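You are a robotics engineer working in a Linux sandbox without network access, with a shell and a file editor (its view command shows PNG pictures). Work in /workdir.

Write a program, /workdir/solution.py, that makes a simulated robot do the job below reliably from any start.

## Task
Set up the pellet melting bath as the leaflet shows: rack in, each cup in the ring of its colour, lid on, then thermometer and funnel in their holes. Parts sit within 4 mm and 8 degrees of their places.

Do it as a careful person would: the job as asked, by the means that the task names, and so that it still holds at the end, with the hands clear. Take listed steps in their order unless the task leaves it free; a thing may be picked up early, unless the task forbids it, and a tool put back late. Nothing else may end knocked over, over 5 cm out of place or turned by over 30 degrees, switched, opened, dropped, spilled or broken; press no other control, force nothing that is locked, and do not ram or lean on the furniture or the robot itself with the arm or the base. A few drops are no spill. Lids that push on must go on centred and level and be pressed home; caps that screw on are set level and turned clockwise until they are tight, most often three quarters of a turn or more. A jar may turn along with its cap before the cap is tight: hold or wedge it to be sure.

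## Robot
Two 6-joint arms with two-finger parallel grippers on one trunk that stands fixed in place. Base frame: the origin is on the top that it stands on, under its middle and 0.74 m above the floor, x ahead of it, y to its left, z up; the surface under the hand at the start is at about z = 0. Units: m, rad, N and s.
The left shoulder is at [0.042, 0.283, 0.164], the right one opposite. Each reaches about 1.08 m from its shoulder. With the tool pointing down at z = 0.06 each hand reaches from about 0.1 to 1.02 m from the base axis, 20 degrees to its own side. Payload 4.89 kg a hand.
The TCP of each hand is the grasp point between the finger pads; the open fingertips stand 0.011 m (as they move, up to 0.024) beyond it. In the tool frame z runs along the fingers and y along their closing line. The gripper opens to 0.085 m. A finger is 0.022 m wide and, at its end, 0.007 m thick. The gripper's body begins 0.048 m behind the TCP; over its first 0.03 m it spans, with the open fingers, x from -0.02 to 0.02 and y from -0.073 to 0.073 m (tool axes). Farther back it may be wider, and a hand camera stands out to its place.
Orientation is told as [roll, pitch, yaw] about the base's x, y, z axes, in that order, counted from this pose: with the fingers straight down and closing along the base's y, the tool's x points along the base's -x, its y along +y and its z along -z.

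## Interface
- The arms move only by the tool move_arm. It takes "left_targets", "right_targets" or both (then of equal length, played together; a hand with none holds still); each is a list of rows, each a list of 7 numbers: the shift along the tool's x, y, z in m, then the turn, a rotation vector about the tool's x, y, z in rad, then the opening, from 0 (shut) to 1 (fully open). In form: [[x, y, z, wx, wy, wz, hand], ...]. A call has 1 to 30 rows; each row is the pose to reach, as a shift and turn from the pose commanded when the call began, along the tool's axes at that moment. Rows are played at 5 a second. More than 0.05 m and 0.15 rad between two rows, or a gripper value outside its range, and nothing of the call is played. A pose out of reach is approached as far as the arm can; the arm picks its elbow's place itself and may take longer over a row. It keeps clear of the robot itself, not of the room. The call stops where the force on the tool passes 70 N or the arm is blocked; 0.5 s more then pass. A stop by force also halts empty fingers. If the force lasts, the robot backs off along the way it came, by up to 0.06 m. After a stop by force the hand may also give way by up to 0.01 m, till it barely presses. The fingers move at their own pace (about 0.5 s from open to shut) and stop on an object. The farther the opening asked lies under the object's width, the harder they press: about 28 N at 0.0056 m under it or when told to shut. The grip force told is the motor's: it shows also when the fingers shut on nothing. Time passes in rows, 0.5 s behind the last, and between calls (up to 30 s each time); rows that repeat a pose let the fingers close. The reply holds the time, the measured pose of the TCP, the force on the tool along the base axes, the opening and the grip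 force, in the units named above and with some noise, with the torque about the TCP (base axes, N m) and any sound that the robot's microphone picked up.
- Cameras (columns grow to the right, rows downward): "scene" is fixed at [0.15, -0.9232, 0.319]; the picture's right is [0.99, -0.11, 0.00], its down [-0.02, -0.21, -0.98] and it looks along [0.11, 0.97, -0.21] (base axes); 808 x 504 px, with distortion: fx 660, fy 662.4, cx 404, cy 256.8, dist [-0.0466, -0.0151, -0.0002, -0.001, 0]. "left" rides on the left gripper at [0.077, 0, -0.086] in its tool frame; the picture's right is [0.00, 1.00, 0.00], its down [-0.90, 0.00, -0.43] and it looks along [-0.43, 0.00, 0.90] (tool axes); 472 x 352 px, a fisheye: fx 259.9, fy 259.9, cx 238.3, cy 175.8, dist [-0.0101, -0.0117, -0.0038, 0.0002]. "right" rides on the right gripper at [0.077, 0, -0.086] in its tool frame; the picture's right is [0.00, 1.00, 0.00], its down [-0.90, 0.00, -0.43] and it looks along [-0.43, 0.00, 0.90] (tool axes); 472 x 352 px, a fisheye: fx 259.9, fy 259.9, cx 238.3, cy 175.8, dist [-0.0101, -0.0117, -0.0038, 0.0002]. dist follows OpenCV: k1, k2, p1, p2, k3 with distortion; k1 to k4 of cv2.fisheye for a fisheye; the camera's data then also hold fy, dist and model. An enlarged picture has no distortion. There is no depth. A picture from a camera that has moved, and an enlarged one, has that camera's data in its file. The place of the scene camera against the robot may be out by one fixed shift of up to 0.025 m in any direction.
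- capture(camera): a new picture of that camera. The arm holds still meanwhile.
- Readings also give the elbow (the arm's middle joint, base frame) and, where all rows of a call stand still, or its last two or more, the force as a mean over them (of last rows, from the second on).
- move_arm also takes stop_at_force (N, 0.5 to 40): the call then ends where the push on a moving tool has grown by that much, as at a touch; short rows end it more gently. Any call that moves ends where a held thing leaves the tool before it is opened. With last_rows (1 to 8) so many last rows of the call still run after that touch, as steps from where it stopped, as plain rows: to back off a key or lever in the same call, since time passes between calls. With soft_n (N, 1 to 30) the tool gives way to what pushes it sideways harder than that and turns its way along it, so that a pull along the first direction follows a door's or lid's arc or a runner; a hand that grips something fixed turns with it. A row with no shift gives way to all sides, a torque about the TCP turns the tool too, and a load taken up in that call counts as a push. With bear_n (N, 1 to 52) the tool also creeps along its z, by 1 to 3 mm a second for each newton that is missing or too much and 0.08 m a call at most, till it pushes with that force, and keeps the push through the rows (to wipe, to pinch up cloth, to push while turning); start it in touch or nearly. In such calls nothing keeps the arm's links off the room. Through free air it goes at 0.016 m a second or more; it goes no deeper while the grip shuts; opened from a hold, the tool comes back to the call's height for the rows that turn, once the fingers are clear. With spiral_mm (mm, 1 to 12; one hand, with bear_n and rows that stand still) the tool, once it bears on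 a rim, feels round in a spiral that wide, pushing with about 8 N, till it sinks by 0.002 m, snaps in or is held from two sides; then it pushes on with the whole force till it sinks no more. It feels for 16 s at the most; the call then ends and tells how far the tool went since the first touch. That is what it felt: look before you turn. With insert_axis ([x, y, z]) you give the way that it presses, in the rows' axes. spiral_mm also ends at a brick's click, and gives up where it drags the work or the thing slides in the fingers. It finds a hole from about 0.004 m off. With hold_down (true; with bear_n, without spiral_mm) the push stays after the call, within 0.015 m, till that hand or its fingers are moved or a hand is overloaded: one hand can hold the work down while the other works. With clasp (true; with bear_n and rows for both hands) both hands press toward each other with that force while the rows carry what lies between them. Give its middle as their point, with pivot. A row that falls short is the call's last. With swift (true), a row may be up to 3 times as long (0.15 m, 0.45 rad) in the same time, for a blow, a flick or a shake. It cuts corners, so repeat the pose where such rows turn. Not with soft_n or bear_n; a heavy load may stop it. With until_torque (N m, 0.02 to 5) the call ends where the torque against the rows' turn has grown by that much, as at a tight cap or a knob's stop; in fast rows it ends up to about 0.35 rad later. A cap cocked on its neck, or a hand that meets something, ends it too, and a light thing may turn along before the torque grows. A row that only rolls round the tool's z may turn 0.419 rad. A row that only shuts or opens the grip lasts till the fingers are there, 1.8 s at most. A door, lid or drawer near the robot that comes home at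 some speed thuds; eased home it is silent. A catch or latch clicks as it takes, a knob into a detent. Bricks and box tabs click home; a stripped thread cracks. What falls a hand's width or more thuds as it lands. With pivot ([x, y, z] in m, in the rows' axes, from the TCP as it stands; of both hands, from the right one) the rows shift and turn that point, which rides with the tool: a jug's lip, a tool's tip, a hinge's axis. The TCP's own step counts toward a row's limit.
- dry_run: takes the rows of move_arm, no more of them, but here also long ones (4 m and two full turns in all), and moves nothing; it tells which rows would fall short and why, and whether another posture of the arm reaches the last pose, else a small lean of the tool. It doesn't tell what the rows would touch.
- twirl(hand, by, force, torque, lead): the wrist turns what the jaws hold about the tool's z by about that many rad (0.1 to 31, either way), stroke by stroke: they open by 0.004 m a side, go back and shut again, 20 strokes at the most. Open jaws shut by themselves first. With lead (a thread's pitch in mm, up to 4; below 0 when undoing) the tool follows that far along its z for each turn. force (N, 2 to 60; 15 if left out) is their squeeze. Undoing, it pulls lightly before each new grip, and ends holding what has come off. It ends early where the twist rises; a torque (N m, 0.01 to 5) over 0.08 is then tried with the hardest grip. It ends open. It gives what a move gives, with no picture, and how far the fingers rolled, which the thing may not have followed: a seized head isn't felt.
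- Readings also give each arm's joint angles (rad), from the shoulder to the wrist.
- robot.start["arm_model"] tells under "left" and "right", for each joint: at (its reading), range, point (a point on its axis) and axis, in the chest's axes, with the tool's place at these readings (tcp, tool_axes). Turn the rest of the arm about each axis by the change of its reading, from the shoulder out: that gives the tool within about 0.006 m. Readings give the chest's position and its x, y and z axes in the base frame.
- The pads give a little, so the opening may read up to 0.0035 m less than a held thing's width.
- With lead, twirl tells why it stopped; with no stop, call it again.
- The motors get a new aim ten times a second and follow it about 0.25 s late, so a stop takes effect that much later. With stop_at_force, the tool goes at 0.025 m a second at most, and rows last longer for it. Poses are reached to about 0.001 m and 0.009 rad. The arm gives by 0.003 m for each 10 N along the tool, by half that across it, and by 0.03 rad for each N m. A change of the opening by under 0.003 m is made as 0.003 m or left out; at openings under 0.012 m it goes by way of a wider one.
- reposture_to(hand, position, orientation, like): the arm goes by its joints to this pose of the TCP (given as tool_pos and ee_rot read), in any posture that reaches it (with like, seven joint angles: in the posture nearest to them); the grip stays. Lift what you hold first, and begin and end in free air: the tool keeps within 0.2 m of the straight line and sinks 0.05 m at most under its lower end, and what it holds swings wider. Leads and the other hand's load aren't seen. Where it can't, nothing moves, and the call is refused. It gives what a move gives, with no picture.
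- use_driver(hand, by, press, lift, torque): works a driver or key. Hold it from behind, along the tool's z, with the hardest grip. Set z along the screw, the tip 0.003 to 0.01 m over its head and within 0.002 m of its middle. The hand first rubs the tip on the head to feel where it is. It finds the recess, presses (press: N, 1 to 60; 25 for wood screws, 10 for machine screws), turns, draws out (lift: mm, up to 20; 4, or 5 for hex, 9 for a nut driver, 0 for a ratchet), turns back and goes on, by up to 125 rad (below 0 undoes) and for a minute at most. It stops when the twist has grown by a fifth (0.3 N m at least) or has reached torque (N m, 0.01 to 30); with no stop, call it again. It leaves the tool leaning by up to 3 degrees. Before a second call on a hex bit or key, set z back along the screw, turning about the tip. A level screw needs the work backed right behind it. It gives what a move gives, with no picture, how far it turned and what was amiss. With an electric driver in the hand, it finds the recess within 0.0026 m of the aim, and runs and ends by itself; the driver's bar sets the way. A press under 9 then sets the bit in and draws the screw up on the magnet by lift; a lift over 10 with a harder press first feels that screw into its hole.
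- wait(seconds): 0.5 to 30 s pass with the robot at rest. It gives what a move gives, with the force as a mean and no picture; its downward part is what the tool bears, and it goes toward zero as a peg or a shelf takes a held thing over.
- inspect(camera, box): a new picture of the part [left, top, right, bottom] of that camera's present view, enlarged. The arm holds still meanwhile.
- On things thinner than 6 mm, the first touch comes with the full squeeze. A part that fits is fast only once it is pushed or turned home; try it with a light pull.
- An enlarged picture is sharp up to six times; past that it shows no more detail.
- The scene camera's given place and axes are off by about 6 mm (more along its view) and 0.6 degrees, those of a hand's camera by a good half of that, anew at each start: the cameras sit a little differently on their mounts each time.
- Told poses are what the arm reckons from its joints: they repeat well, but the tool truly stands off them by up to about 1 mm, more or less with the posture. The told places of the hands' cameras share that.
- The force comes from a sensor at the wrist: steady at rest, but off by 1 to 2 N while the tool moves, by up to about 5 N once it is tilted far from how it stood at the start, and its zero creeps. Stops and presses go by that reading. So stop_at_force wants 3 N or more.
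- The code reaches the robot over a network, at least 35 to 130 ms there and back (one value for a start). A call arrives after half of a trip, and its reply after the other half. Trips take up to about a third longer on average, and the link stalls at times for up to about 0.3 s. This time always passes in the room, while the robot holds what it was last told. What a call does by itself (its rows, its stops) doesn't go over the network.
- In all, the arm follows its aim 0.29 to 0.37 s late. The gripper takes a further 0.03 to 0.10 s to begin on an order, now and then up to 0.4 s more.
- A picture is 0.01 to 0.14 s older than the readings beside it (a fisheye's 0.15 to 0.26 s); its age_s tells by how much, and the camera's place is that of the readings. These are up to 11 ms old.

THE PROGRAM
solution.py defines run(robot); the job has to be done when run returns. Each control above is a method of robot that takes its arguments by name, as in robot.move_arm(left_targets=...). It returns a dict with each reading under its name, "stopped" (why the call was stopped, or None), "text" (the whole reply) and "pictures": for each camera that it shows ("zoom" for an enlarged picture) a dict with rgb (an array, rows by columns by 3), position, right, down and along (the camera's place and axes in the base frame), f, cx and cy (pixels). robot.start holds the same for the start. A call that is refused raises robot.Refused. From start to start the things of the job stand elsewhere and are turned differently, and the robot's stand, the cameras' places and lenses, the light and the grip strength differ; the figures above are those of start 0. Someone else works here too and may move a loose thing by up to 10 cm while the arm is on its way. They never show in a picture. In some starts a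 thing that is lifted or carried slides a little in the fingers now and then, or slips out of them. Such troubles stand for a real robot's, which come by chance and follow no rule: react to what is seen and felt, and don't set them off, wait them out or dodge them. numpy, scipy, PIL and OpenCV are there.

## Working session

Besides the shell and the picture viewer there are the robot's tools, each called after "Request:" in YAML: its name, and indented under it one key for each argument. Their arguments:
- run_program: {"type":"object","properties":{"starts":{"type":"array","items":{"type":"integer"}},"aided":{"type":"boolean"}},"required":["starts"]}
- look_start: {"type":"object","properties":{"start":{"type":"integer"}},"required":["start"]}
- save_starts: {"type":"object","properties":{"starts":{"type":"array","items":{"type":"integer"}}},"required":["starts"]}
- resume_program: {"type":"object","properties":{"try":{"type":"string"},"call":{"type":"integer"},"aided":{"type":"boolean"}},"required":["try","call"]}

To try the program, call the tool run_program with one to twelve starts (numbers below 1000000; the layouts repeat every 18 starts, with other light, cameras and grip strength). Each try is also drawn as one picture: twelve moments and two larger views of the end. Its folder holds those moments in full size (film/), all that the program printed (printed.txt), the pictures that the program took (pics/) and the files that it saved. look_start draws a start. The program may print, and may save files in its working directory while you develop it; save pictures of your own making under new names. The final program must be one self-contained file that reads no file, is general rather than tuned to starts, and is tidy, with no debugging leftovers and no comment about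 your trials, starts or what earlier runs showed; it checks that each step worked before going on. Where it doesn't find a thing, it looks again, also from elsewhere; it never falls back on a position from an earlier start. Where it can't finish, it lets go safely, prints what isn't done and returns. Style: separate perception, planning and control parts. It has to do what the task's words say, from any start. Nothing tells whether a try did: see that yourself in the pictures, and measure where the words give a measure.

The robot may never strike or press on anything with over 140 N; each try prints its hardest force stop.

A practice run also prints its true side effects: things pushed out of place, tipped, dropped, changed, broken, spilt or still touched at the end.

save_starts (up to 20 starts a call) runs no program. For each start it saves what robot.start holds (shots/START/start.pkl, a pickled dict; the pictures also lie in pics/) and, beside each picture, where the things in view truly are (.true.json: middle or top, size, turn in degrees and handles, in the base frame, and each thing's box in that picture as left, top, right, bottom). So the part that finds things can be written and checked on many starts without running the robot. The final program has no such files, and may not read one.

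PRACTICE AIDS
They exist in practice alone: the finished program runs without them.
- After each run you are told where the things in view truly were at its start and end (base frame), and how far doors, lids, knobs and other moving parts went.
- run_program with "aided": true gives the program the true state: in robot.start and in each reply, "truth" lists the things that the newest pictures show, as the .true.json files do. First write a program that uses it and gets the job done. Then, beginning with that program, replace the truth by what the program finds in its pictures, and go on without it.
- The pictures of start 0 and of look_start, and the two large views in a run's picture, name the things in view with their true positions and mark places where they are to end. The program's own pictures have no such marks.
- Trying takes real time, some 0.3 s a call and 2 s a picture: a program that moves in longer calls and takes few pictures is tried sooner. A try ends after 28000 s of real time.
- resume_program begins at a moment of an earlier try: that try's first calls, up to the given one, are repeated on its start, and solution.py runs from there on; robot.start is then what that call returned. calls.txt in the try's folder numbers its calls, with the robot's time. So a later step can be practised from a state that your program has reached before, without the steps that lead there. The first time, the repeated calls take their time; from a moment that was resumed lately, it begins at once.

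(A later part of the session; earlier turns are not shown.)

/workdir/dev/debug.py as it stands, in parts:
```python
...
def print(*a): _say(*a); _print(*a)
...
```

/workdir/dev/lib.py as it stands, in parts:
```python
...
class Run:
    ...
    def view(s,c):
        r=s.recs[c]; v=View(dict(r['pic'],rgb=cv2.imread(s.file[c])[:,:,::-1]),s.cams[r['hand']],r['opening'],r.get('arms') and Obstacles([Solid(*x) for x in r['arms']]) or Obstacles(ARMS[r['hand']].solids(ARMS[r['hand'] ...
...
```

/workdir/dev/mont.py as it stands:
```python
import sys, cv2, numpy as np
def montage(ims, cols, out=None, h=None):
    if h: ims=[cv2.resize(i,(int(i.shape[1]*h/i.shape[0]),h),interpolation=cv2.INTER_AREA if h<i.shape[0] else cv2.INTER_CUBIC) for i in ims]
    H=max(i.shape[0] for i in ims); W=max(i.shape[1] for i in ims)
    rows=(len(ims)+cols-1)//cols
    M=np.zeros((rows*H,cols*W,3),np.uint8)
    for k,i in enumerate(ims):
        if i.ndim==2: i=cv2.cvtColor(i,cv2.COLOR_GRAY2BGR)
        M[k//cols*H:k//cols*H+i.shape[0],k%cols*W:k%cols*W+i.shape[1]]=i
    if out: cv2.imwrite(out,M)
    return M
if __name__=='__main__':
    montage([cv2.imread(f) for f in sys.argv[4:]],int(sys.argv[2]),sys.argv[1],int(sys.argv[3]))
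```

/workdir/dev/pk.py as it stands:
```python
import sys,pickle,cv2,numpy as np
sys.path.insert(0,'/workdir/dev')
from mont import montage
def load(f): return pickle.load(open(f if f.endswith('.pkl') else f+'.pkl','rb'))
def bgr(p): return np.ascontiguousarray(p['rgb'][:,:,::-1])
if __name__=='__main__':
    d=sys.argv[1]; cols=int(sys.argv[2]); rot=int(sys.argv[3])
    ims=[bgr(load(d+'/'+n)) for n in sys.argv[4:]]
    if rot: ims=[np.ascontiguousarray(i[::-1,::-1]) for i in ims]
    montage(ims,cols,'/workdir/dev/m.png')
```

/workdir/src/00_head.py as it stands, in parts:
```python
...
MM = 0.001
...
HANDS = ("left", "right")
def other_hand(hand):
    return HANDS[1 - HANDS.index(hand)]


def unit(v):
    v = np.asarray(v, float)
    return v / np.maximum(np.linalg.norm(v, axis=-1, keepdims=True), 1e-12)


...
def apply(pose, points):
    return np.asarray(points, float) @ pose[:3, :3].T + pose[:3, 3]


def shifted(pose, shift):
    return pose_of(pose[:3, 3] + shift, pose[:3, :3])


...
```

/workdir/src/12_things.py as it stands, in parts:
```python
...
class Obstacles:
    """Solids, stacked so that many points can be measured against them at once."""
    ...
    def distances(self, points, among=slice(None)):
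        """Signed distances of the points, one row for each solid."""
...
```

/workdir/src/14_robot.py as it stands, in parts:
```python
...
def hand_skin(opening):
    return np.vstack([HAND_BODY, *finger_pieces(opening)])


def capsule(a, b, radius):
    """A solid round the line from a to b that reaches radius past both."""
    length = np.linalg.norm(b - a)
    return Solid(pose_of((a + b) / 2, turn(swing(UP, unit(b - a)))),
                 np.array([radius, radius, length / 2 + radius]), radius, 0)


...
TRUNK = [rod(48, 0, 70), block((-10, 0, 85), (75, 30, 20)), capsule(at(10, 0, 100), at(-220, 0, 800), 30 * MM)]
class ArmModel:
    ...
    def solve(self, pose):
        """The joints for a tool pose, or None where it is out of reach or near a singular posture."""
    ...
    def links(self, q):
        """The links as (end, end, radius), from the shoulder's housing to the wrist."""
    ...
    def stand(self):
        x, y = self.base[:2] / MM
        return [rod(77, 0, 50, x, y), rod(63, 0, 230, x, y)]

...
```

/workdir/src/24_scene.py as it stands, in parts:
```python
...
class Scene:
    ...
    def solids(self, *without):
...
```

Request:
run_program:
  starts: [12,8,1]
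  aided: true

```text
start 12: the program ran to its end; ended at 133 s after 904 calls; force stops 0; side effects: none; picture: runs/014_start12/film.png
truly, at the start (base frame, m): cup rack middle [0.394, 0.092, 0.039], turned -172.0 degrees; white pellet cup middle [0.201, -0.062, 0.039], turned -6.0 degrees; brown pellet cup middle [0.219, 0.001, 0.039], turned 14.0 degrees; yellow pellet cup middle [0.208, -0.316, 0.039], turned 155.0 degrees; black pellet cup middle [0.458, -0.276, 0.03], turned -82.0 degrees; bath lid middle [0.346, -0.35, 0.042], turned -90.0 degrees; dial thermometer middle [0.213, 0.215, 0.015], turned -64.0 degrees; filling funnel middle [0.238, 0.1, 0.068], turned -90.0 degrees; bath leaflet middle [0.605, -0.09, 0.133], turned -90.0 degrees; red-jointed horn segment middle [0.413, -0.531, 0.026], turned -109.0 degrees; melting bath middle [0.346, -0.105, 0.033], turned -90.0 degrees
truly, at the end (base frame, m): cup rack middle [0.394, 0.092, 0.039], turned -172.0 degrees; white pellet cup middle [0.201, -0.062, 0.039], turned -6.0 degrees; brown pellet cup middle [0.219, 0.001, 0.039], turned 14.0 degrees; yellow pellet cup middle [0.208, -0.316, 0.039], turned 155.0 degrees; black pellet cup middle [0.458, -0.276, 0.03], turned -82.0 degrees; bath lid middle [0.346, -0.35, 0.042], turned -90.0 degrees; dial thermometer middle [0.213, 0.215, 0.015], turned -64.0 degrees; filling funnel middle [0.238, 0.1, 0.068], turned -90.0 degrees; red-jointed horn segment middle [0.413, -0.531, 0.026], turned -109.0 degrees; red-jointed horn segment middle [0.324, -0.569, 0.027], turned -62.0 degrees

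start 8: the program ran to its end; ended at 133 s after 904 calls; force stops 0; side effects: none; picture: runs/014_start8/film.png
truly, at the start (base frame, m): cup rack middle [0.339, 0.114, 0.039], turned 0.0 degrees; white pellet cup middle [0.155, -0.337, 0.039], turned 6.0 degrees; brown pellet cup middle [0.162, 0.053, 0.039], turned -124.0 degrees; yellow pellet cup middle [0.19, -0.147, 0.039], turned 26.0 degrees; black pellet cup middle [0.18, -0.078, 0.039], turned 108.0 degrees; bath lid middle [0.296, -0.3, 0.042], turned -90.0 degrees; dial thermometer middle [0.201, 0.287, 0.017], turned 32.0 degrees; filling funnel middle [0.188, 0.15, 0.068], turned -90.0 degrees; bath leaflet middle [0.56, -0.024, 0.133], turned -91.0 degrees; melting bath middle [0.296, -0.055, 0.033], turned -90.0 degrees; bath board middle [0.26, -0.055, 0.04], turned -90.0 degrees
truly, at the end (base frame, m): cup rack middle [0.339, 0.114, 0.039], turned 0.0 degrees; white pellet cup middle [0.155, -0.337, 0.039], turned 6.0 degrees; brown pellet cup middle [0.162, 0.053, 0.039], turned -124.0 degrees; yellow pellet cup middle [0.19, -0.147, 0.039], turned 26.0 degrees; black pellet cup middle [0.18, -0.078, 0.039], turned 108.0 degrees; bath lid middle [0.296, -0.3, 0.042], turned -90.0 degrees; dial thermometer middle [0.201, 0.287, 0.017], turned 32.0 degrees; filling funnel middle [0.188, 0.15, 0.068], turned -90.0 degrees; red-jointed horn segment middle [0.363, -0.48, 0.026], turned -109.0 degrees; red-jointed horn segment middle [0.275, -0.519, 0.027], turned -62.0 degrees; red-jointed horn segment middle [0.365, -0.57, 0.027], turned -81.0 degrees

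start 1: the program ran to its end; ended at 115 s after 904 calls; force stops 0; side effects: none; picture: runs/014_start1/film.png
truly, at the start (base frame, m): cup rack middle [0.395, 0.24, 0.043], turned -105.0 degrees; white pellet cup middle [0.226, -0.196, 0.039], turned 68.0 degrees; brown pellet cup middle [0.217, 0.066, 0.039], turned 21.0 degrees; yellow pellet cup middle [0.453, -0.018, 0.03], turned 28.0 degrees; black pellet cup middle [0.229, -0.276, 0.039], turned 11.0 degrees; bath lid middle [0.371, -0.216, 0.042], turned -178.0 degrees; dial thermometer middle [0.207, 0.317, 0.015], turned -180.0 degrees; filling funnel middle [0.238, 0.2, 0.068], turned -90.0 degrees; bath leaflet middle [0.601, 0.053, 0.133], turned -90.0 degrees; melting bath middle [0.346, -0.005, 0.033], turned -90.0 degrees; bath board middle [0.31, -0.005, 0.04], turned -90.0 degrees
truly, at the end (base frame, m): cup rack middle [0.395, 0.24, 0.043], turned -105.0 degrees; white pellet cup middle [0.226, -0.196, 0.039], turned 68.0 degrees; brown pellet cup middle [0.217, 0.066, 0.039], turned 21.0 degrees; yellow pellet cup middle [0.453, -0.018, 0.03], turned 28.0 degrees; black pellet cup middle [0.229, -0.276, 0.039], turned 11.0 degrees; bath lid middle [0.371, -0.216, 0.042], turned -178.0 degrees; dial thermometer middle [0.207, 0.317, 0.015], turned -180.0 degrees; filling funnel middle [0.238, 0.2, 0.068], turned -90.0 degrees; red-jointed horn segment middle [0.413, -0.431, 0.026], turned -109.0 degrees; red-jointed horn segment middle [0.324, -0.469, 0.027], turned -62.0 degrees; red-jointed horn segment middle [0.415, -0.52, 0.027], turned -81.0 degrees; red-jointed horn tip middle [0.333, -0.567, 0.036], turned -125.0 degrees; red-jointed horn segment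 middle [0.245, -0.496, 0.026], turned -104.0 degrees
```

```bash
cd /workdir; export OMP_NUM_THREADS=1 OPENBLAS_NUM_THREADS=1; cat > dev/dry1.py <<'E'
exec(open('/workdir/dev/lib.py').read())
import re,collections
for s in (12,8,1):
    out,J,am=pickle.load(open(f'/workdir/runs/014_start{s}/dry.p','rb'))
    print(s,{h:am[h]['point'][0] for h in HANDS})
    C=collections.Counter()
    for hand,safe,tgt,op,r in out:
        m=re.search(r'row (\d+): ([^;]*); short by ([\d.]+) m and ([\d.]+)',r)
        C[(m.group(1) if m else None,m.group(2) if m else r[:60])]+=1
    for k,v in sorted(C.items(),key=lambda e:-e[1]): print('  ',v,k)
print([r for *_,r in out if 'rows' in r][:3])
E
python dev/dry1.py
```

```text
12 {'left': [0.06, 0.42, 0.0], 'right': [0.06, -0.42, 0.0]}
   344 ('7', "the arm would meet the robot's body")
   343 (None, 'every row is in reach')
   94 ('7', 'the arm would meet the other arm')
   48 ('6', 'joint 6 at its end (1 is at the shoulder)')
   38 ('7', 'joint 6 at its end (1 is at the shoulder)')
   13 ('7', 'joint 3 at its end (1 is at the shoulder)')
   13 ('7', "the arm can't take that pose from this posture")
   4 ('6', "the arm would meet the robot's body")
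   1 ('6', 'the arm would meet the other arm')
   1 ('5', "the arm would meet the robot's body")
   1 ('5', 'joint 6 at its end (1 is at the shoulder)')
8 {'left': [0.06, 0.42, 0.0], 'right': [0.06, -0.42, 0.0]}
   357 (None, 'every row is in reach')
   338 ('7', "the arm would meet the robot's body")
   81 ('7', 'the arm would meet the other arm')
   46 ('6', 'joint 6 at its end (1 is at the shoulder)')
   39 ('7', 'joint 6 at its end (1 is at the shoulder)')
   12 ('7', 'joint 3 at its end (1 is at the shoulder)')
   12 ('7', "the arm can't take that pose from this posture")
   11 ('6', "the arm would meet the robot's body")
   2 ('5', "the arm would meet the robot's body")
   1 ('5', 'joint 6 at its end (1 is at the shoulder)')
   1 ('7', 'the arm is stretched')
1 {'left': [0.06, 0.42, 0.0], 'right': [0.06, -0.42, 0.0]}
   366 (None, 'every row is in reach')
   338 ('7', "the arm would meet the robot's body")
   72 ('7', 'the arm would meet the other arm')
   47 ('7', 'joint 6 at its end (1 is at the shoulder)')
   43 ('6', 'joint 6 at its end (1 is at the shoulder)')
   14 ('7', 'joint 3 at its end (1 is at the shoulder)')
   10 ('7', "the arm can't take that pose from this posture")
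   6 ('6', "the arm would meet the robot's body")
   3 ('5', 'joint 6 at its end (1 is at the shoulder)')
   1 ('6', 'the arm would meet the other arm')
[]
```

```bash
cd /workdir; export OMP_NUM_THREADS=1 OPENBLAS_NUM_THREADS=1; cat > dev/dry2.py <<'E'
exec(open('/workdir/dev/lib.py').read())
import re,collections
print(ARMS['left'].limits,ARMS['right'].limits)
B=[]
for s in (12,8,1):
    out,J,am=pickle.load(open(f'/workdir/runs/014_start{s}/dry.p','rb'))
    print(am['left']['range'])
    n=0
    for hand,safe,tgt,op,r in out:
        m=re.search(r'row (\d+): ([^;]*); short by ([\d.]+) m and ([\d.]+)',r)
        if m and 'joint 6' in m.group(2) and n<6:
            n+=1; print(hand,ARMS[hand].solve(safe),ARMS[hand].solve(tgt),r[:330])
E
python dev/dry2.py
```

```text
[[-2.91  2.91]
 [-1.6   1.89]
 [ 0.09  2.8 ]
 [-1.09  4.7 ]
 [-2.91  2.91]
 [-2.99  2.99]] [[-2.91  2.91]
 [-1.6   1.89]
 [ 0.09  2.8 ]
 [-1.09  4.7 ]
 [-2.91  2.91]
 [-2.99  2.99]]
[[-2.96706, 2.96706], [-1.65806, 1.95477], [0.0, 0.0], [0.03491, 2.86234], [-1.15192, 4.76475], [-2.96706, 2.96706], [-3.05433, 3.05433]]
right [-0.27 -0.48  2.06  1.42  1.3  -2.76] [-1.19 -0.94  2.3   1.04  1.53  2.62] right hand would fall short: row 7 (row 7: joint 6 at its end (1 is at the shoulder); short by 0.111 m and 0.0 rad; another posture of the arm reaches the last pose)
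right [-0.32 -0.48  2.47  1.79  0.89  2.91] None right hand would fall short: row 6, 7 (row 6: joint 6 at its end (1 is at the shoulder); short by 0.002 m and 0.262 rad; no clear posture reaches the last pose from here)
left [-0.36  0.1   2.14  1.46  1.4   2.82] [-1.08 -0.18  2.56  1.64  1.9   2.3 ] left hand would fall short: row 6, 7 (row 6: joint 6 at its end (1 is at the shoulder); short by 0.005 m and 0.489 rad; another posture of the arm reaches the last pose)
right [ 0.67  0.37  2.36  3.61  1.74 -2.56] [ 1.17  0.66  1.75  3.15  2.1  -2.19] right hand would fall short: row 6, 7 (row 6: joint 6 at its end (1 is at the shoulder); short by 0.01 m and 0.593 rad; another posture of the arm reaches the last pose)
right [ 0.85  0.16  2.5   3.08  2.36 -2.65] [ 1.72  0.19  2.58  2.26  2.31 -1.4 ] right hand would fall short: row 6, 7 (row 6: joint 6 at its end (1 is at the shoulder); short by 0.006 m and 0.419 rad; another posture of the arm reaches the last pose)
right [ 0.03  0.13  1.69  0.86  1.85 -2.96] [-0.48 -0.47  2.36  1.11  2.25  2.95] right hand would fall short: row 6, 7 (row 6: joint 6 at its end (1 is at the shoulder); short by 0.002 m and 0.297 rad; no clear posture reaches the last pose from here; it does with the tool turned by [0.157, -0.035, -0.209] rad about the base axes)
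[[-2.96706, 2.96706], [-1.65806, 1.95477], [0.0, 0.0], [0.03491, 2.86234], [-1.15192, 4.76475], [-2.96706, 2.96706], [-3.05433, 3.05433]]
left [0.33 0.2  1.68 1.75 1.01 2.63] None left hand would fall short: row 7 (row 7: joint 6 at its end (1 is at the shoulder); short by 0.101 m and 0.017 rad; another posture of the arm reaches the last pose)
right [ 0.72 -0.19  1.71  2.06  1.7  -2.75] [ 1.21  0.46  1.24  2.12  1.93 -2.3 ] right hand would fall short: row 6, 7 (row 6: joint 6 at its end (1 is at the shoulder); short by 0.006 m and 0.419 rad; another posture of the arm reaches the last pose)
left [ 0.61  0.44  0.96  0.74  1.45 -2.65] None left hand would fall short: row 6, 7 (row 6: joint 6 at its end (1 is at the shoulder); short by 0.01 m and 0.663 rad; no clear posture reaches the last pose from here)
right [ 0.76  0.18  1.69  1.8   1.59 -2.42] [ 0.94  0.12  1.85  1.9   1.58 -2.24] right hand would fall short: row 6, 7 (row 6: joint 6 at its end (1 is at the shoulder); short by 0.014 m and 0.785 rad; another posture of the arm reaches the last pose)
right [0.67 0.11 2.14 2.55 1.61 2.92] [ 1.11  0.62  1.66  2.54  1.74 -2.94] right hand would fall short: row 7 (row 7: joint 6 at its end (1 is at the shoulder); short by 0.201 m and 0.017 rad; another posture of the arm reaches the last pose)
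left [ 0.65 -0.19  1.91  2.12  1.5   2.66] None left hand would fall short: row 7 (row 7: joint 6 at its end (1 is at the shoulder); short by 0.129 m and 0.017 rad; no clear posture reaches the last pose from here; it does with the tool turned by [0.087, -0.227, 0.105] rad about the base axes)
[[-2.96706, 2.96706], [-1.65806, 1.95477], [0.0, 0.0], [0.03491, 2.86234], [-1.15192, 4.76475], [-2.96706, 2.96706], [-3.05433, 3.05433]]
left [ 0.31 -0.18  2.24  1.87  1.97 -2.73] None left hand would fall short: row 7 (row 7: joint 6 at its end (1 is at the shoulder); short by 0.028 m and 0.0 rad; another posture of the arm reaches the last pose)
left [ 0.69  0.11  1.94  2.05  1.6  -2.55] [ 1.   -0.01  2.23  2.21  1.6  -2.25] left hand would fall short: row 6, 7 (row 6: joint 6 at its end (1 is at the shoulder); short by 0.012 m and 0.646 rad; another posture of the arm reaches the last pose)
left [-0.71 -0.45  1.99  1.12  1.2   2.7 ] [-1.41 -0.46  2.2   1.2   1.54  2.07] left hand would fall short: row 6, 7 (row 6: joint 6 at its end (1 is at the shoulder); short by 0.002 m and 0.524 rad; another posture of the arm reaches the last pose)
left [-0.05 -0.08  2.19  1.69  1.6  -2.65] [-0.83 -0.9   2.62  1.43  1.89  2.9 ] left hand would fall short: row 7 (row 7: joint 6 at its end (1 is at the shoulder); short by 0.061 m and 0.0 rad; no clear posture reaches the last pose from here; it does with the tool turned by [0.209, 0.14, -0.087] rad about the base axes)
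left [0.51 0.1  1.94 1.7  1.67 2.83] None left hand would fall short: row 7 (row 7: joint 6 at its end (1 is at the shoulder); short by 0.023 m and 0.017 rad; another posture of the arm reaches the last pose)
right [ 0.43  0.35  1.86  1.43  1.81 -2.87] [ 0.35  0.14  2.31  1.68  1.87 -2.93] right hand would fall short: row 6, 7 (row 6: joint 6 at its end (1 is at the shoulder); short by 0.005 m and 0.401 rad; another posture of the arm reaches the last pose)
```

```bash
cd /workdir; export OMP_NUM_THREADS=1 OPENBLAS_NUM_THREADS=1; cat > dev/dry3.py <<'E'
exec(open('/workdir/dev/lib.py').read())
import re,collections
B=[]
for s in (12,8,1):
    out,J,am=pickle.load(open(f'/workdir/runs/014_start{s}/dry.p','rb'))
    for hand,safe,tgt,op,r in out:
        m=re.search(r'row (\d+): ([^;]*); short by ([\d.]+) m and ([\d.]+)',r)
        if not m: B.append((s,hand,tgt,op,'ok',J)); continue
        if m.group(1)!='7' or 'meet' not in m.group(2) or float(m.group(4))>.02: continue
        d=unit((safe-tgt)[:3,3]); B.append((s,hand,shifted(tgt,d*float(m.group(3))),op,'body' if 'body' in m.group(2) else 'other',J))
rows=[]
for s,hand,tool,op,kind,J in B:
    arm=ARMS[hand]; q=arm.solve(tool)
    if q is None: rows.append((s,hand,kind,None,tool,op)); continue
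    L=arm.links(q); pts=apply(tool,hand_skin(round(op*.085,3)))
    own=Obstacles(arm.stand()+[capsule(*l) for l in L[:4]]+TRUNK+ARMS[other_hand(hand)].solids(J[other_hand(hand)]))
    D=own.distances(pts)
    cores=np.vstack([np.linspace(a,b,9) for a,b,_ in L[4:]]); W=own.distances(cores)-.042
    W[5]=1
    k=np.unravel_index(D.argmin(),D.shape); w=np.unravel_index(W.argmin(),W.shape)
    rows.append((s,hand,kind,(D.min(),k[0],hand_skin(round(op*.085,3))[k[1]],W.min(),w[0],w[1]//9),tool,op))
pickle.dump(B,open('/workdir/dev/bound.p','wb'))
for kind in ('body','other','ok'):
    R=[r for r in rows if r[2]==kind]; print(kind,len(R),'unsolved',sum(r[3] is None for r in R)); R=[r for r in R if r[3]]
    print('  hand',np.percentile([r[3][0] for r in R],[0,2,10,25,50,75,90,98,100])/MM,' wrist',np.percentile([r[3][3] for r in R],[0,2,10,25,50,75,90,98,100])/MM)
    print('  both',np.percentile([min(r[3][0],r[3][3]) for r in R],[0,2,10,25,50,75,90,98,100])/MM)
    if kind!='ok':
        for k in range(22):
            v=[r[3][0] for r in R if r[3][1]==k and r[3][0]<r[3][3]]
            if v: print('     hand-solid',k,len(v),np.percentile(v,[0,10,50,90,100])/MM)
            v=[r[3][3] for r in R if r[3][4]==k and r[3][0]>r[3][3]]
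            if v: print('     wrist-solid',k,len(v),np.percentile(v,[0,10,50,90,100])/MM)
E
python dev/dry3.py
```

```text
body 1020 unsolved 110
  hand [-22.32  -8.08   1.84  12.67  20.81  40.58  71.74 110.92 160.78]  wrist [-27.32  -2.03  20.58  30.48  78.64 123.07 153.36 171.18 216.01]
  both [-27.32 -10.84  -0.75  11.8   19.34  26.92  35.45  72.79 160.78]
     hand-solid 0 17 [-7.14  5.31 24.83 32.19 33.63]
     hand-solid 1 17 [ 0.47  2.5   9.49 35.61 54.47]
     wrist-solid 1 145 [17.16 19.03 21.45 28.04 32.42]
     hand-solid 2 361 [-13.47  -4.05  14.61  37.33 118.18]
     wrist-solid 2 12 [27.44 27.64 29.43 30.52 43.23]
     hand-solid 3 236 [ 9.11 12.48 19.86 39.71 84.6 ]
     wrist-solid 3 47 [ 23.43  27.13  31.98  35.71 121.18]
     hand-solid 5 29 [-18.45   3.07  14.99  98.58 160.78]
     hand-solid 7 6 [-14.82 -14.3   -3.82  13.71  15.42]
     wrist-solid 7 1 [-27.32 -27.32 -27.32 -27.32 -27.32]
     hand-solid 8 10 [-22.32 -20.39 -11.4   -5.83  -1.69]
     wrist-solid 8 21 [-21.23 -14.76  -7.21   1.87   5.86]
     wrist-solid 12 1 [21.02 21.02 21.02 21.02 21.02]
     wrist-solid 14 1 [15.97 15.97 15.97 15.97 15.97]
     wrist-solid 18 4 [14.78 16.83 22.12 25.88 27.28]
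     wrist-solid 19 2 [25.38 25.65 26.74 27.82 28.09]
other 247 unsolved 13
  hand [-21.62 -11.1   -6.3   -1.13  10.17  32.16  61.84  92.89 107.01]  wrist [-30.66 -27.31 -14.03  -4.54  17.48  61.71  86.58 119.1  146.19]
  both [-30.66 -27.31 -14.03  -7.49  -1.14   7.42  16.74  26.91  40.91]
     hand-solid 5 3 [-8.92 -8.48 -6.71 11.12 15.58]
     hand-solid 10 2 [ 1.14  2.64  8.63 14.63 16.13]
     hand-solid 11 106 [-13.1   -7.48   0.51  14.58  31.99]
     wrist-solid 11 15 [-15.64 -14.52  -4.21  10.29  17.75]
     hand-solid 12 17 [-8.74 -5.2   1.69 26.65 40.91]
     wrist-solid 12 12 [-1.4  -1.2   4.59 12.01 19.45]
     wrist-solid 13 9 [10.69 14.43 19.32 26.05 26.69]
     wrist-solid 14 1 [7.6 7.6 7.6 7.6 7.6]
     wrist-solid 15 4 [-14.23 -14.22 -12.78  -9.97  -9.38]
     wrist-solid 18 11 [-30.66 -28.91 -25.5   -0.33  17.4 ]
     hand-solid 19 2 [-21.62 -20.09 -13.96  -7.84  -6.31]
     wrist-solid 19 52 [-29.03 -23.98  -7.23   2.56  24.79]
ok 1066 unsolved 41
  hand [-19.88  -4.42  17.03  35.96  59.21  80.98 100.86 132.11 168.43]  wrist [-29.72   6.26  36.44  70.07 115.2  161.15 195.24 227.34 261.79]
  both [-29.72  -7.88  12.61  31.45  54.48  77.81  96.58 129.97 168.43]
```

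```bash
cd /workdir/runs; sed -n 1,45p 012_start8/log.txt | cut -c1-220; awk '$1>=40 && $1<=70' 012_start8/moves.txt | cut -c1-230
```

```text
[0|0|0] Sat Jan  2 02:39:29 2027
[1|0|2]    extra {'head pan, tilt': [-0.208, 1.119]}
[2|0|4]    extra {'head pan, tilt': [-0.208, 1.119]}
[3|0|6]    extra {'head pan, tilt': [-0.208, 1.119]}
[4|0|8]    extra {'head pan, tilt': [-0.208, 1.119]}
[7|0|13]    extra {'head pan, tilt': [-0.208, 1.119]}
[10|0|17]    extra {'head pan, tilt': [-0.208, 1.119]}
[11|0|20]    extra {'head pan, tilt': [-0.208, 1.119]}
[14|1|24]    extra {'head pan, tilt': [-0.208, 1.119]}
[17|7|54]    extra {'head pan, tilt': [-0.208, 1.119]}
[19|7|59]    extra {'head pan, tilt': [-0.208, 1.119]}
[21|7|64]    extra {'head pan, tilt': [-0.208, 1.119]}
[22|7|68]    extra {'head pan, tilt': [-0.208, 1.119]}
[24|8|73]    extra {'head pan, tilt': [-0.208, 1.119]}
[25|8|76]    extra {'head pan, tilt': [-0.208, 1.119]}
[27|8|80]    extra {'head pan, tilt': [-0.208, 1.119]}
[29|8|85]    extra {'head pan, tilt': [-0.208, 1.119]}
[30|8|89]    extra {'head pan, tilt': [-0.208, 1.119]}
[31|8|91]  calibrated [array([-5.1,  2.5,  4.9]), array([3.9, 2. , 3.5])] err=[ 0.2 -0.7 -1. ] tilt 0.2/0 dyaw -0.1 leaflet err=[ 0.8 -2.1  1.4] tilt 0.0/0 dyaw -0.2
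[31|11|99]  search lid [0.77] err=[-0.3 -0.6 -1.4] tilt 0.3/0 dyaw -0.1
[31|11|99]  found lid [ 295.7 -300.6    8.5] err=[-0.3 -0.6 -1. ] tilt 0.0/0 dyaw -0.1
[31|12|105]  search rack [0.7] err=[-0.8 -0.6  0.2] tilt 3.4/3 dyaw 0.0
[32|12|112]    extra {'head pan, tilt': [-0.208, 1.119]}
[33|13|115]    extra {'head pan, tilt': [-0.208, 1.119]}
[35|13|118]    extra {'head pan, tilt': [-0.208, 1.119]}
[36|13|122]  study rack True err=[-1.5 -0.5 -0.6] tilt 3.3/3 dyaw 0.1
[36|13|122]  found rack [335.6 113.4   4.5] err=[-1.5 -0.5 -0.6] tilt 3.3/3 dyaw 0.1
[36|14|122]  found funnel [186.6 150.1  18.7] err=[-1.4  0.  -2.3] tilt 0.1/0
[36|15|124]  search thermometer [0.59] err=[-0.5 -0.9  2.8] tilt 76.2/75
[37|15|128]    extra {'head pan, tilt': [-0.208, 1.119]}
[39|15|134]    extra {'head pan, tilt': [-0.208, 1.119]}
[40|15|138]    extra {'head pan, tilt': [-0.208, 1.119]}
[41|17|142]  study thermometer True err=[-1.6 -1.2 -0.3] tilt 75.5/75
[41|17|142]  found thermometer [171.6 323.6   4.6] err=[-1.6 -1.2 -0.3] tilt 75.5/75
[41|17|144]  search yellow cup [0.7] err=[-0.7 -0.5 -0.1] tilt 2.6/0
[41|17|144]  found yellow cup [ 189.5 -147.3    8.9] err=[-0.5 -0.3 -0.1] tilt 0.0/0
[41|18|146]  search black cup [0.78] err=[-0.4 -0.3 -0.6] tilt 0.1/0
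[41|18|146]  found black cup [179.7 -78.3   8.8] err=[-0.3 -0.3 -0.2] tilt 0.0/0
[41|19|147]  search brown cup [0.78] err=[ 0.5 -0.4  2. ] tilt 0.3/0
[41|19|147]  found brown cup [162.4  52.7   9.5] err=[ 0.4 -0.3  0.5] tilt 0.0/0
[41|19|149]  search white cup [0.68] err=[-0.5 -0.1  0. ] tilt 0.2/0
[41|20|149]  found white cup [ 154.5 -337.1    9. ] err=[-0.5 -0.1 -0. ] tilt 0.0/0
[41|21|151] PLAN rack right final w=14 lean=0 open=36 cost=0.36 (0.18,0.02)
[42|21|160]    extra {'head pan, tilt': [-0.208, 1.119]}
[43|21|164]    extra {'head pan, tilt': [-0.208, 1.119]}
40 left rows=20 g=85.0 {} -> [0.2363, 0.2478, 0.1864] [-0.003, -0.262, 2.358] w=0.0851 gf=0.0 F=[0.1, -0.2, -0.4] None 
42 left rows=27 g=85.0 {} -> [0.4104, 0.3801, 0.4209] [-0.003, -0.002, -0.002] w=0.0851 gf=0.0 F=[-0.7, -0.5, 0.0] None 
43 right rows=21 g=36.0 {} -> [0.3428, 0.113, 0.14] [0.058, 0.005, 1.571] w=0.0363 gf=0.1 F=[0.3, -0.5, -0.6] None 
46 right rows=7 g=36.0 {} -> [0.344, 0.1138, 0.1051] [0.063, -0.002, 1.571] w=0.0363 gf=0.0 F=[0.1, -0.5, -0.3] None 
48 right rows=6 g=36.0 {} -> [0.3429, 0.1133, 0.0997] [0.063, -0.002, 1.571] w=0.0363 gf=0.0 F=[-0.1, -0.3, -0.2] None 
49 right rows=6 g=36.0 {'stop_at_force': 6} -> [0.3411, 0.1135, 0.0698] [0.063, 0.0, 1.571] w=0.0363 gf=0.1 F=[-0.1, -0.6, -0.3] None 
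50 right rows=2 g=6.0 {} -> [0.3412, 0.1134, 0.0697] [0.063, 0.0, 1.571] w=0.0139 gf=17.6 F=[-0.1, -0.3, -0.1] None 
51 right rows=14 g=6.0 {} -> [0.3417, 0.1134, 0.1666] [0.063, 0.0, 1.571] w=0.0139 gf=16.8 F=[-0.2, -0.4, -1.9] None 
53 right rows=20 g=6.0 {} -> [0.3404, -0.0547, 0.1821] [-0.004, 0.003, -0.007] w=0.0139 gf=17.1 F=[0.2, -0.5, -1.8] None 
55 right rows=10 g=6.0 {} -> [0.2967, -0.0546, 0.1292] [-0.003, 0.002, 0.004] w=0.0139 gf=17.1 F=[-0.3, -0.5, -1.3] None 
57 right rows=6 g=6.0 {} -> [0.2968, -0.0545, 0.1298] [-0.003, 0.002, -0.005] w=0.0139 gf=17.0 F=[-0.4, -0.3, -1.3] None 
58 right rows=22 g=6.0 {'stop_at_force': 6} -> [0.2956, -0.0549, 0.0864] [0.0, 0.002, -0.005] w=0.0139 gf=17.7 F=[-0.1, -0.2, -0.3] stopped in row 20 (right hand): the force on the tool changed by as much as was asked; the command
59 right rows=2 g=24.0 {} -> [0.2965, -0.0552, 0.0869] [0.0, 0.002, -0.005] w=0.0244 gf=0.1 F=[-0.5, -0.4, 0.2] None 
60 right rows=9 g=24.0 {} -> [0.2965, -0.0551, 0.1572] [0.0, 0.002, -0.005] w=0.0244 gf=0.1 F=[-0.4, -0.4, -0.6] None 
61 right rows=2 g=85.0 {} -> [0.2965, -0.0551, 0.1571] [0.0, 0.002, -0.005] w=0.0851 gf=0.0 F=[-0.4, -0.6, -0.5] None 
64 right rows=13 g=60.0 {} -> [0.1895, -0.147, 0.1396] [-0.003, -0.002, 0.787] w=0.0601 gf=0.0 F=[-0.1, -0.4, 0.0] None 
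67 right rows=7 g=60.0 {} -> [0.1903, -0.148, 0.1046] [0.004, 0.002, 0.787] w=0.0601 gf=0.1 F=[-0.1, -0.6, -0.2] None 
69 right rows=6 g=60.0 {} -> [0.1904, -0.147, 0.099] [-0.002, 0.0, 0.78] w=0.0601 gf=0.0 F=[0.0, -0.2, 0.2] None 
70 right rows=6 g=60.0 {'stop_at_force': 6} -> [0.1904, -0.1475, 0.0688] [-0.002, 0.002, 0.789] w=0.0601 gf=0.1 F=[0.1, -0.4, 0.3] None 
```

```bash
cd /workdir; grep -v "head pan" runs/012_start8/log.txt | sed -n 20,42p | cut -c1-220; export OMP_NUM_THREADS=1 OPENBLAS_NUM_THREADS=1; cat > dev/t3.py <<'E'
exec(open('/workdir/dev/lib.py').read())
R=Run('012_start8')
for c in sorted(R.recs):
    if 44<=c<=66:
        T=R.recs[c]['truth']; print(c,R.recs[c]['why'],{k:T['cup rack'][k] for k in ('centre','tilt','yaw')},T['melting bath']['centre'],T['melting bath']['yaw'],T['melting bath']['tilt'])
print(T['cup rack']); print(T['melting bath'])
ims=[cv2.resize(bgr(R.view(c).picture),None,fx=1.5,fy=1.5,interpolation=cv2.INTER_CUBIC) for c in (54,56,62,63)]
montage(ims,2,'/workdir/dev/m.png')
E
python dev/t3.py
```

```text
[41|21|151] PLAN rack right final w=14 lean=0 open=36 cost=0.36 (0.18,0.02)
[44|21|166]  track rack True 0.79 err=[ 0.4 -0.5 -1.7] tilt 3.6/3 dyaw -0.1
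[47|21|170]  track rack True 0.76 err=[ 0.3 -0.4 -1.4] tilt 3.6/3 dyaw -0.0
[52|21|182]  held rack 0.68 change [ 0.6 -0.3  0.1] [ 0.  -0.2  0. ] err=[ 1.1 -0.9 -1.6] tilt 3.6/3 dyaw -0.1
[54|21|189]  held rack 0.69 change [-0.  -0.5 -0.1] [-0.   0.  -0.1] err=[-0.  -0.7 -1. ] tilt 0.3/0 dyaw -0.4
[54|21|189]  track bath True 0.94 err=[-0.1 -0.8 -1.3] tilt 0.2/0 dyaw -0.1
[56|22|194]  held rack 0.70 change [ 0.  -0.  -0.2] [ 0.  -0.   0.1] err=[-0.7 -1.6 -0.7] tilt 0.2/0 dyaw 0.1
[58|22|204]  lower: 5.8 mm left [-0.1, -0.2, -0.3] True
[62|22|211]  track rack True 0.49 err=[ 2.6 -0.9 -5.9] tilt 0.2/8 dyaw -0.2
[62|22|211]  judge rack True [2.7 0. ]
[63|23|213] PLAN yellow cup right final w=38 lean=0 open=60 cost=0.10 (0.00,0.01)
[65|23|218]  track yellow cup True 0.66 err=[ 0.3 -0.4 -0.5] tilt 0.0/0
[68|23|222]  track yellow cup True 0.63 err=[ 0.4 -0.5 -0.7] tilt 0.0/0
[73|23|235]  held yellow cup 0.53 change [ 0.6 -0.4 -0.1] [ 0.1  0.1 -0. ] err=[-0.3 -0.5 -0.4] tilt 0.2/0
[75|23|241]  held yellow cup 0.54 change [-0.  -0.5 -0. ] [ 0.2 -0.   0. ] err=[ 0.  -1.4 -0.5] tilt 0.2/0
[76|24|242]  track rack True 0.49 err=[ 2.1 -0.3 -5. ] tilt 0.2/8 dyaw -0.1
[78|24|247]  held yellow cup 0.54 change [-0.4  0.4 -0.4] [ 0.  -0.1 -0. ] err=[-0.  -1.3 -1. ] tilt 0.5/0
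[80|24|260]  lower: 3.1 mm left [-0.9, -1.0, 0.4] True
[84|24|266]  track yellow cup True 0.67 err=[ 0.4 -1.5 -0.5] tilt 0.1/0
[84|24|266]  judge yellow cup True [0.9 0. ]
[85|24|268] PLAN black cup left final w=38 lean=0 open=60 cost=0.37 (0.23,0.11)
[88|25|277]  track black cup True 0.79 err=[-0.9  0.1  0.5] tilt 0.0/0
[91|25|280]  track black cup True 0.77 err=[-1.4  0.   0.9] tilt 0.1/0
44 ['confirm', 'sight'] {'centre': [0.339, 0.114, 0.039], 'tilt': 3, 'yaw': 0.0} [0.296, -0.055, 0.033] -90.0 0
45 ['approach', 'confirm'] {'centre': [0.339, 0.114, 0.039], 'tilt': 3, 'yaw': 0.0} [0.296, -0.055, 0.033] -90.0 0
47 ['approach', 'sight'] {'centre': [0.339, 0.114, 0.039], 'tilt': 3, 'yaw': 0.0} [0.296, -0.055, 0.033] -90.0 0
52 ['pick', 'look_at_load'] {'centre': [0.339, 0.114, 0.136], 'tilt': 3, 'yaw': 0.0} [0.296, -0.055, 0.033] -90.0 0
54 ['sight_seat', 'look_at_load'] {'centre': [0.34, -0.055, 0.151], 'tilt': 0, 'yaw': -90.0} [0.296, -0.055, 0.033] -90.0 0
56 ['line_up', 'look_at_load'] {'centre': [0.297, -0.054, 0.098], 'tilt': 0, 'yaw': -90.0} [0.296, -0.055, 0.033] -90.0 0
62 ['confirm', 'sight'] {'centre': [0.296, -0.055, 0.055], 'tilt': 8, 'yaw': -90.0} [0.296, -0.055, 0.033] -90.0 0
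63 ['release', 'confirm'] {'centre': [0.296, -0.055, 0.055], 'tilt': 8, 'yaw': -90.0} [0.296, -0.055, 0.033] -90.0 0
65 ['confirm', 'sight'] {'centre': [0.296, -0.055, 0.055], 'tilt': 8, 'yaw': -90.0} [0.296, -0.055, 0.033] -90.0 0
66 ['approach', 'confirm'] {'centre': [0.296, -0.055, 0.055], 'tilt': 8, 'yaw': -90.0} [0.296, -0.055, 0.033] -90.0 0
{'name': 'cup rack', 'centre': [0.296, -0.055, 0.055], 'size': [0.182, 0.114, 0.068], 'yaw': -90.0, 'tilt': 8, 'foot_top_z': [0.014, 0.097]}
{'name': 'melting bath', 'centre': [0.296, -0.055, 0.033], 'size': [0.196, 0.128, 0.048], 'yaw': -90.0, 'tilt': 0, 'foot_top_z': [0.009, 0.057]}
```

View /workdir/dev/m.png

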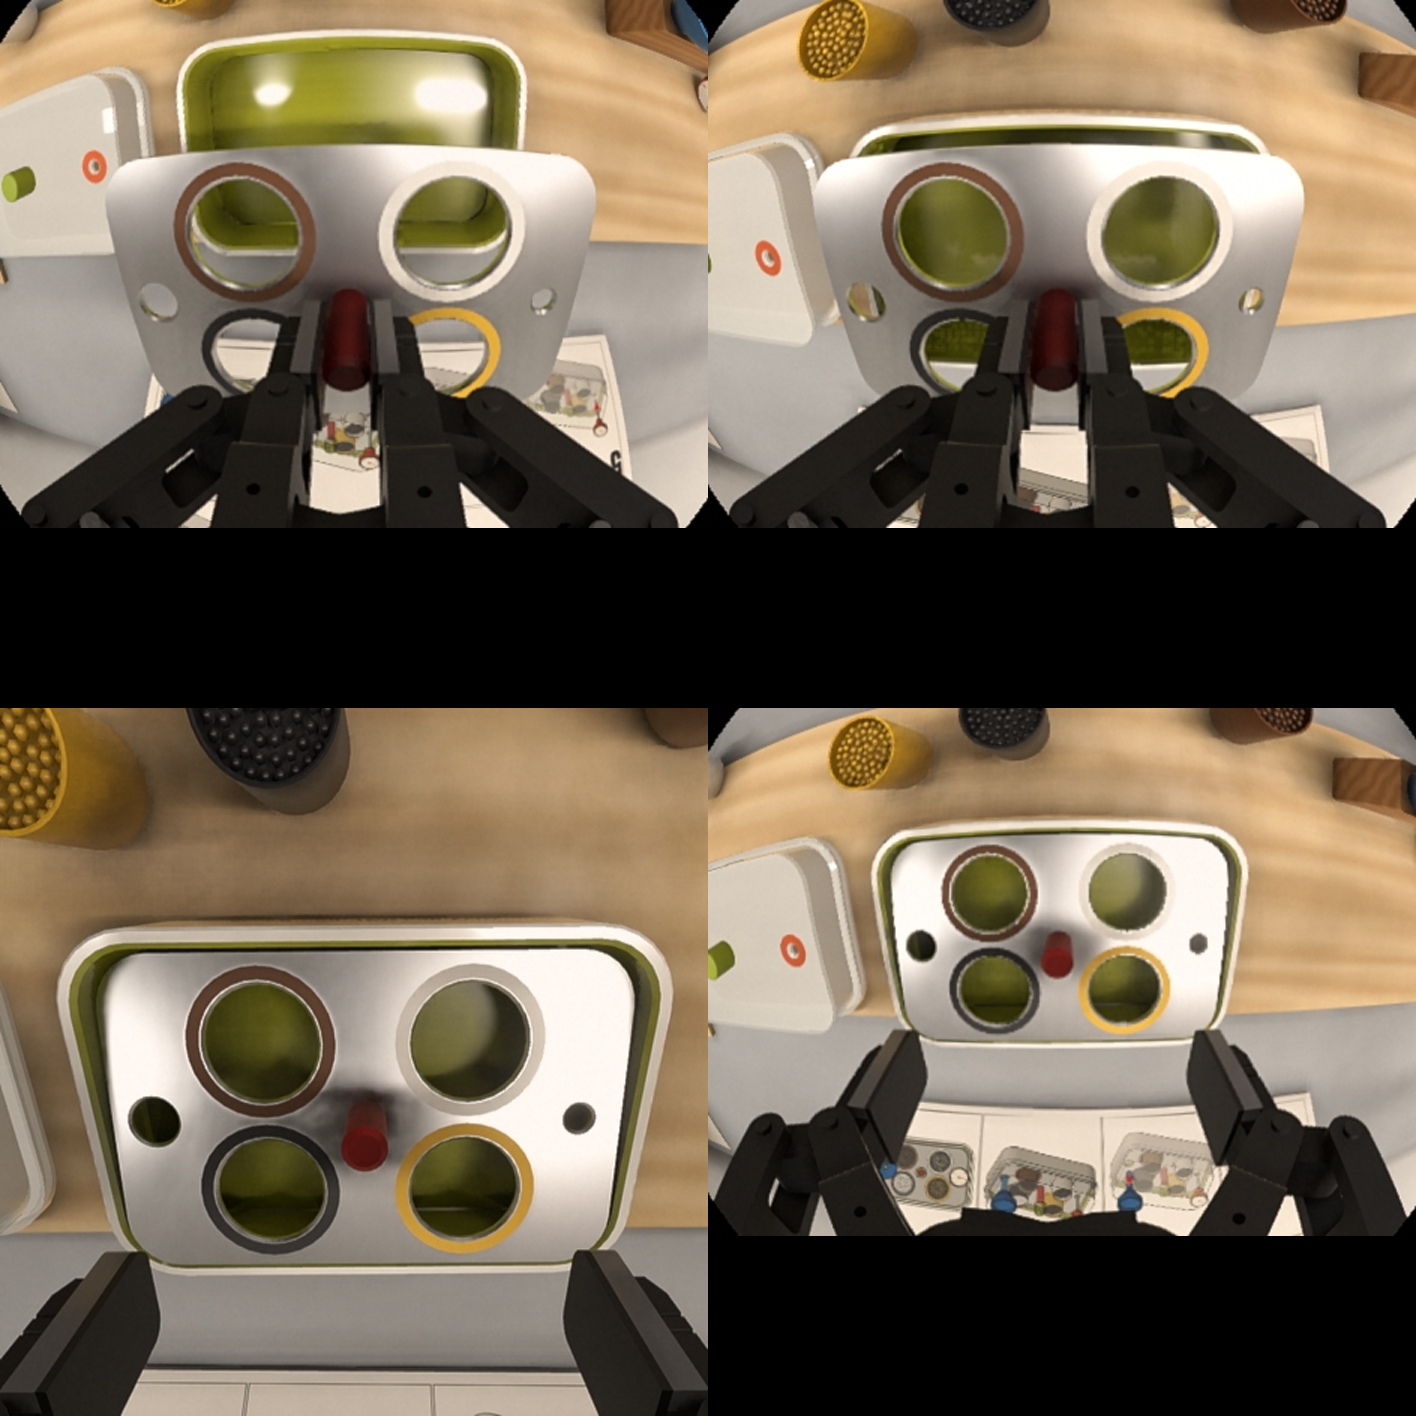

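```bash
cd /workdir; grep -v "head pan" runs/012_start8/log.txt | grep -n "PLAN\|Setback\|stopped\|TRUTH" | cut -c1-260 | sed -n 5,30p; grep -n "blocked" runs/012_start8/moves.txt | head -3 | cut -c1-600; ls runs/012_start8/film
```

```text
51:[125|28|355] PLAN black cup left final w=38 lean=0 open=60 cost=0.23 (0.01,0.11)
57:[138|29|384] Setback: the rack isn't where it was
62:[164|31|434] PLAN black cup left final w=38 lean=0 open=60 cost=0.23 (0.01,0.11)
68:[177|32|461] Setback: the rack isn't where it was
73:[203|35|511] PLAN black cup left final w=38 lean=0 open=60 cost=0.23 (0.01,0.11)
79:[216|36|541] Setback: the rack isn't where it was
84:[242|39|591] PLAN black cup left final w=38 lean=0 open=60 cost=0.23 (0.01,0.11)
88:[253|39|611]    stopped: stopped in row 7 (left hand): the held thing left the tool; the commanded pose is now the measured one
89:[253|39|611] Setback: the left arm didn't get through: stopped in row 7 (left hand): the held thing left the tool; the commanded pose is now the measured one
93:[271|44|643] PLAN black cup left stage [398.8 278.8  18.6] w=38 lean=-75 open=60 cost=4.24 (0.20,0.66)
101:[292|46|690] PLAN black cup left final w=38 lean=30 open=60 cost=2.73 (1.23,1.02)
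102:[294|46|696]    stopped: stopped in row 11 (left hand): the arm was blocked (hand on something outside); the commanded pose is now the measured one
103:[294|46|696] Setback: the left arm didn't get through: stopped in row 11 (left hand): the arm was blocked (hand on something outside); the commanded pose is now the measured one
104:[295|46|697]    stopped: stopped in row 3 (left hand): the arm was blocked (hand on something outside); the commanded pose is now the measured one
105:[309|48|719] PLAN black cup left final w=38 lean=30 open=60 cost=2.73 (1.23,1.02)
106:[310|48|723]    stopped: stopped in row 12 (left hand): the arm was blocked; the commanded pose is now the measured one
107:[310|48|723] Setback: the left arm didn't get through: stopped in row 12 (left hand): the arm was blocked; the commanded pose is now the measured one
108:[324|50|746] PLAN black cup left final w=38 lean=30 open=60 cost=2.73 (1.23,1.02)
109:[325|50|750]    stopped: stopped in row 12 (left hand): the arm was blocked (hand on something outside); the commanded pose is now the measured one
110:[325|50|750] Setback: the left arm didn't get through: stopped in row 12 (left hand): the arm was blocked (hand on something outside); the commanded pose is now the measured one
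111:[339|52|772] PLAN black cup left final w=38 lean=30 open=60 cost=2.73 (1.23,1.02)
112:[340|52|775]    stopped: stopped in row 12 (left hand): the arm was blocked (hand on something outside); the commanded pose is now the measured one
113:[340|52|775] Setback: the left arm didn't get through: stopped in row 12 (left hand): the arm was blocked (hand on something outside); the commanded pose is now the measured one
114:[354|55|797] PLAN black cup left final w=38 lean=30 open=60 cost=2.73 (1.23,1.02)
115:[355|55|800]    stopped: stopped in row 12 (left hand): the arm was blocked; the commanded pose is now the measured one
116:[355|55|800] Setback: the left arm didn't get through: stopped in row 12 (left hand): the arm was blocked; the commanded pose is now the measured one
165:294 left rows=20 g=60.0 {} -> [0.5042, 0.3784, 0.0966] [-0.698, 0.56, -0.288] w=0.0604 gf=0.0 F=[-1.2, -0.1, -1.8] stopped in row 11 (left hand): the arm was blocked (hand on something outside); the commanded pose is now the measured one 
166:295 left rows=18 g=60.0 {'stop_at_force': 20} -> [0.4901, 0.3773, 0.0989] [-0.707, 0.567, -0.295] w=0.0604 gf=0.0 F=[-0.8, -0.8, -1.5] stopped in row 3 (left hand): the arm was blocked (hand on something outside); the commanded pose is now the measured one 
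173:310 left rows=16 g=60.0 {} -> [0.4847, 0.3816, 0.1794] [-0.112, 0.843, 0.494] w=0.0604 gf=0.1 F=[-1.0, -0.4, -1.9] stopped in row 12 (left hand): the arm was blocked; the commanded pose is now the measured one 
00_0s.png
01_36s.png
02_66s.png
03_108s.png
04_145s.png
05_182s.png
06_230s.png
07_285s.png
08_358s.png
09_470s.png
10_587s.png
11_706s.png
```

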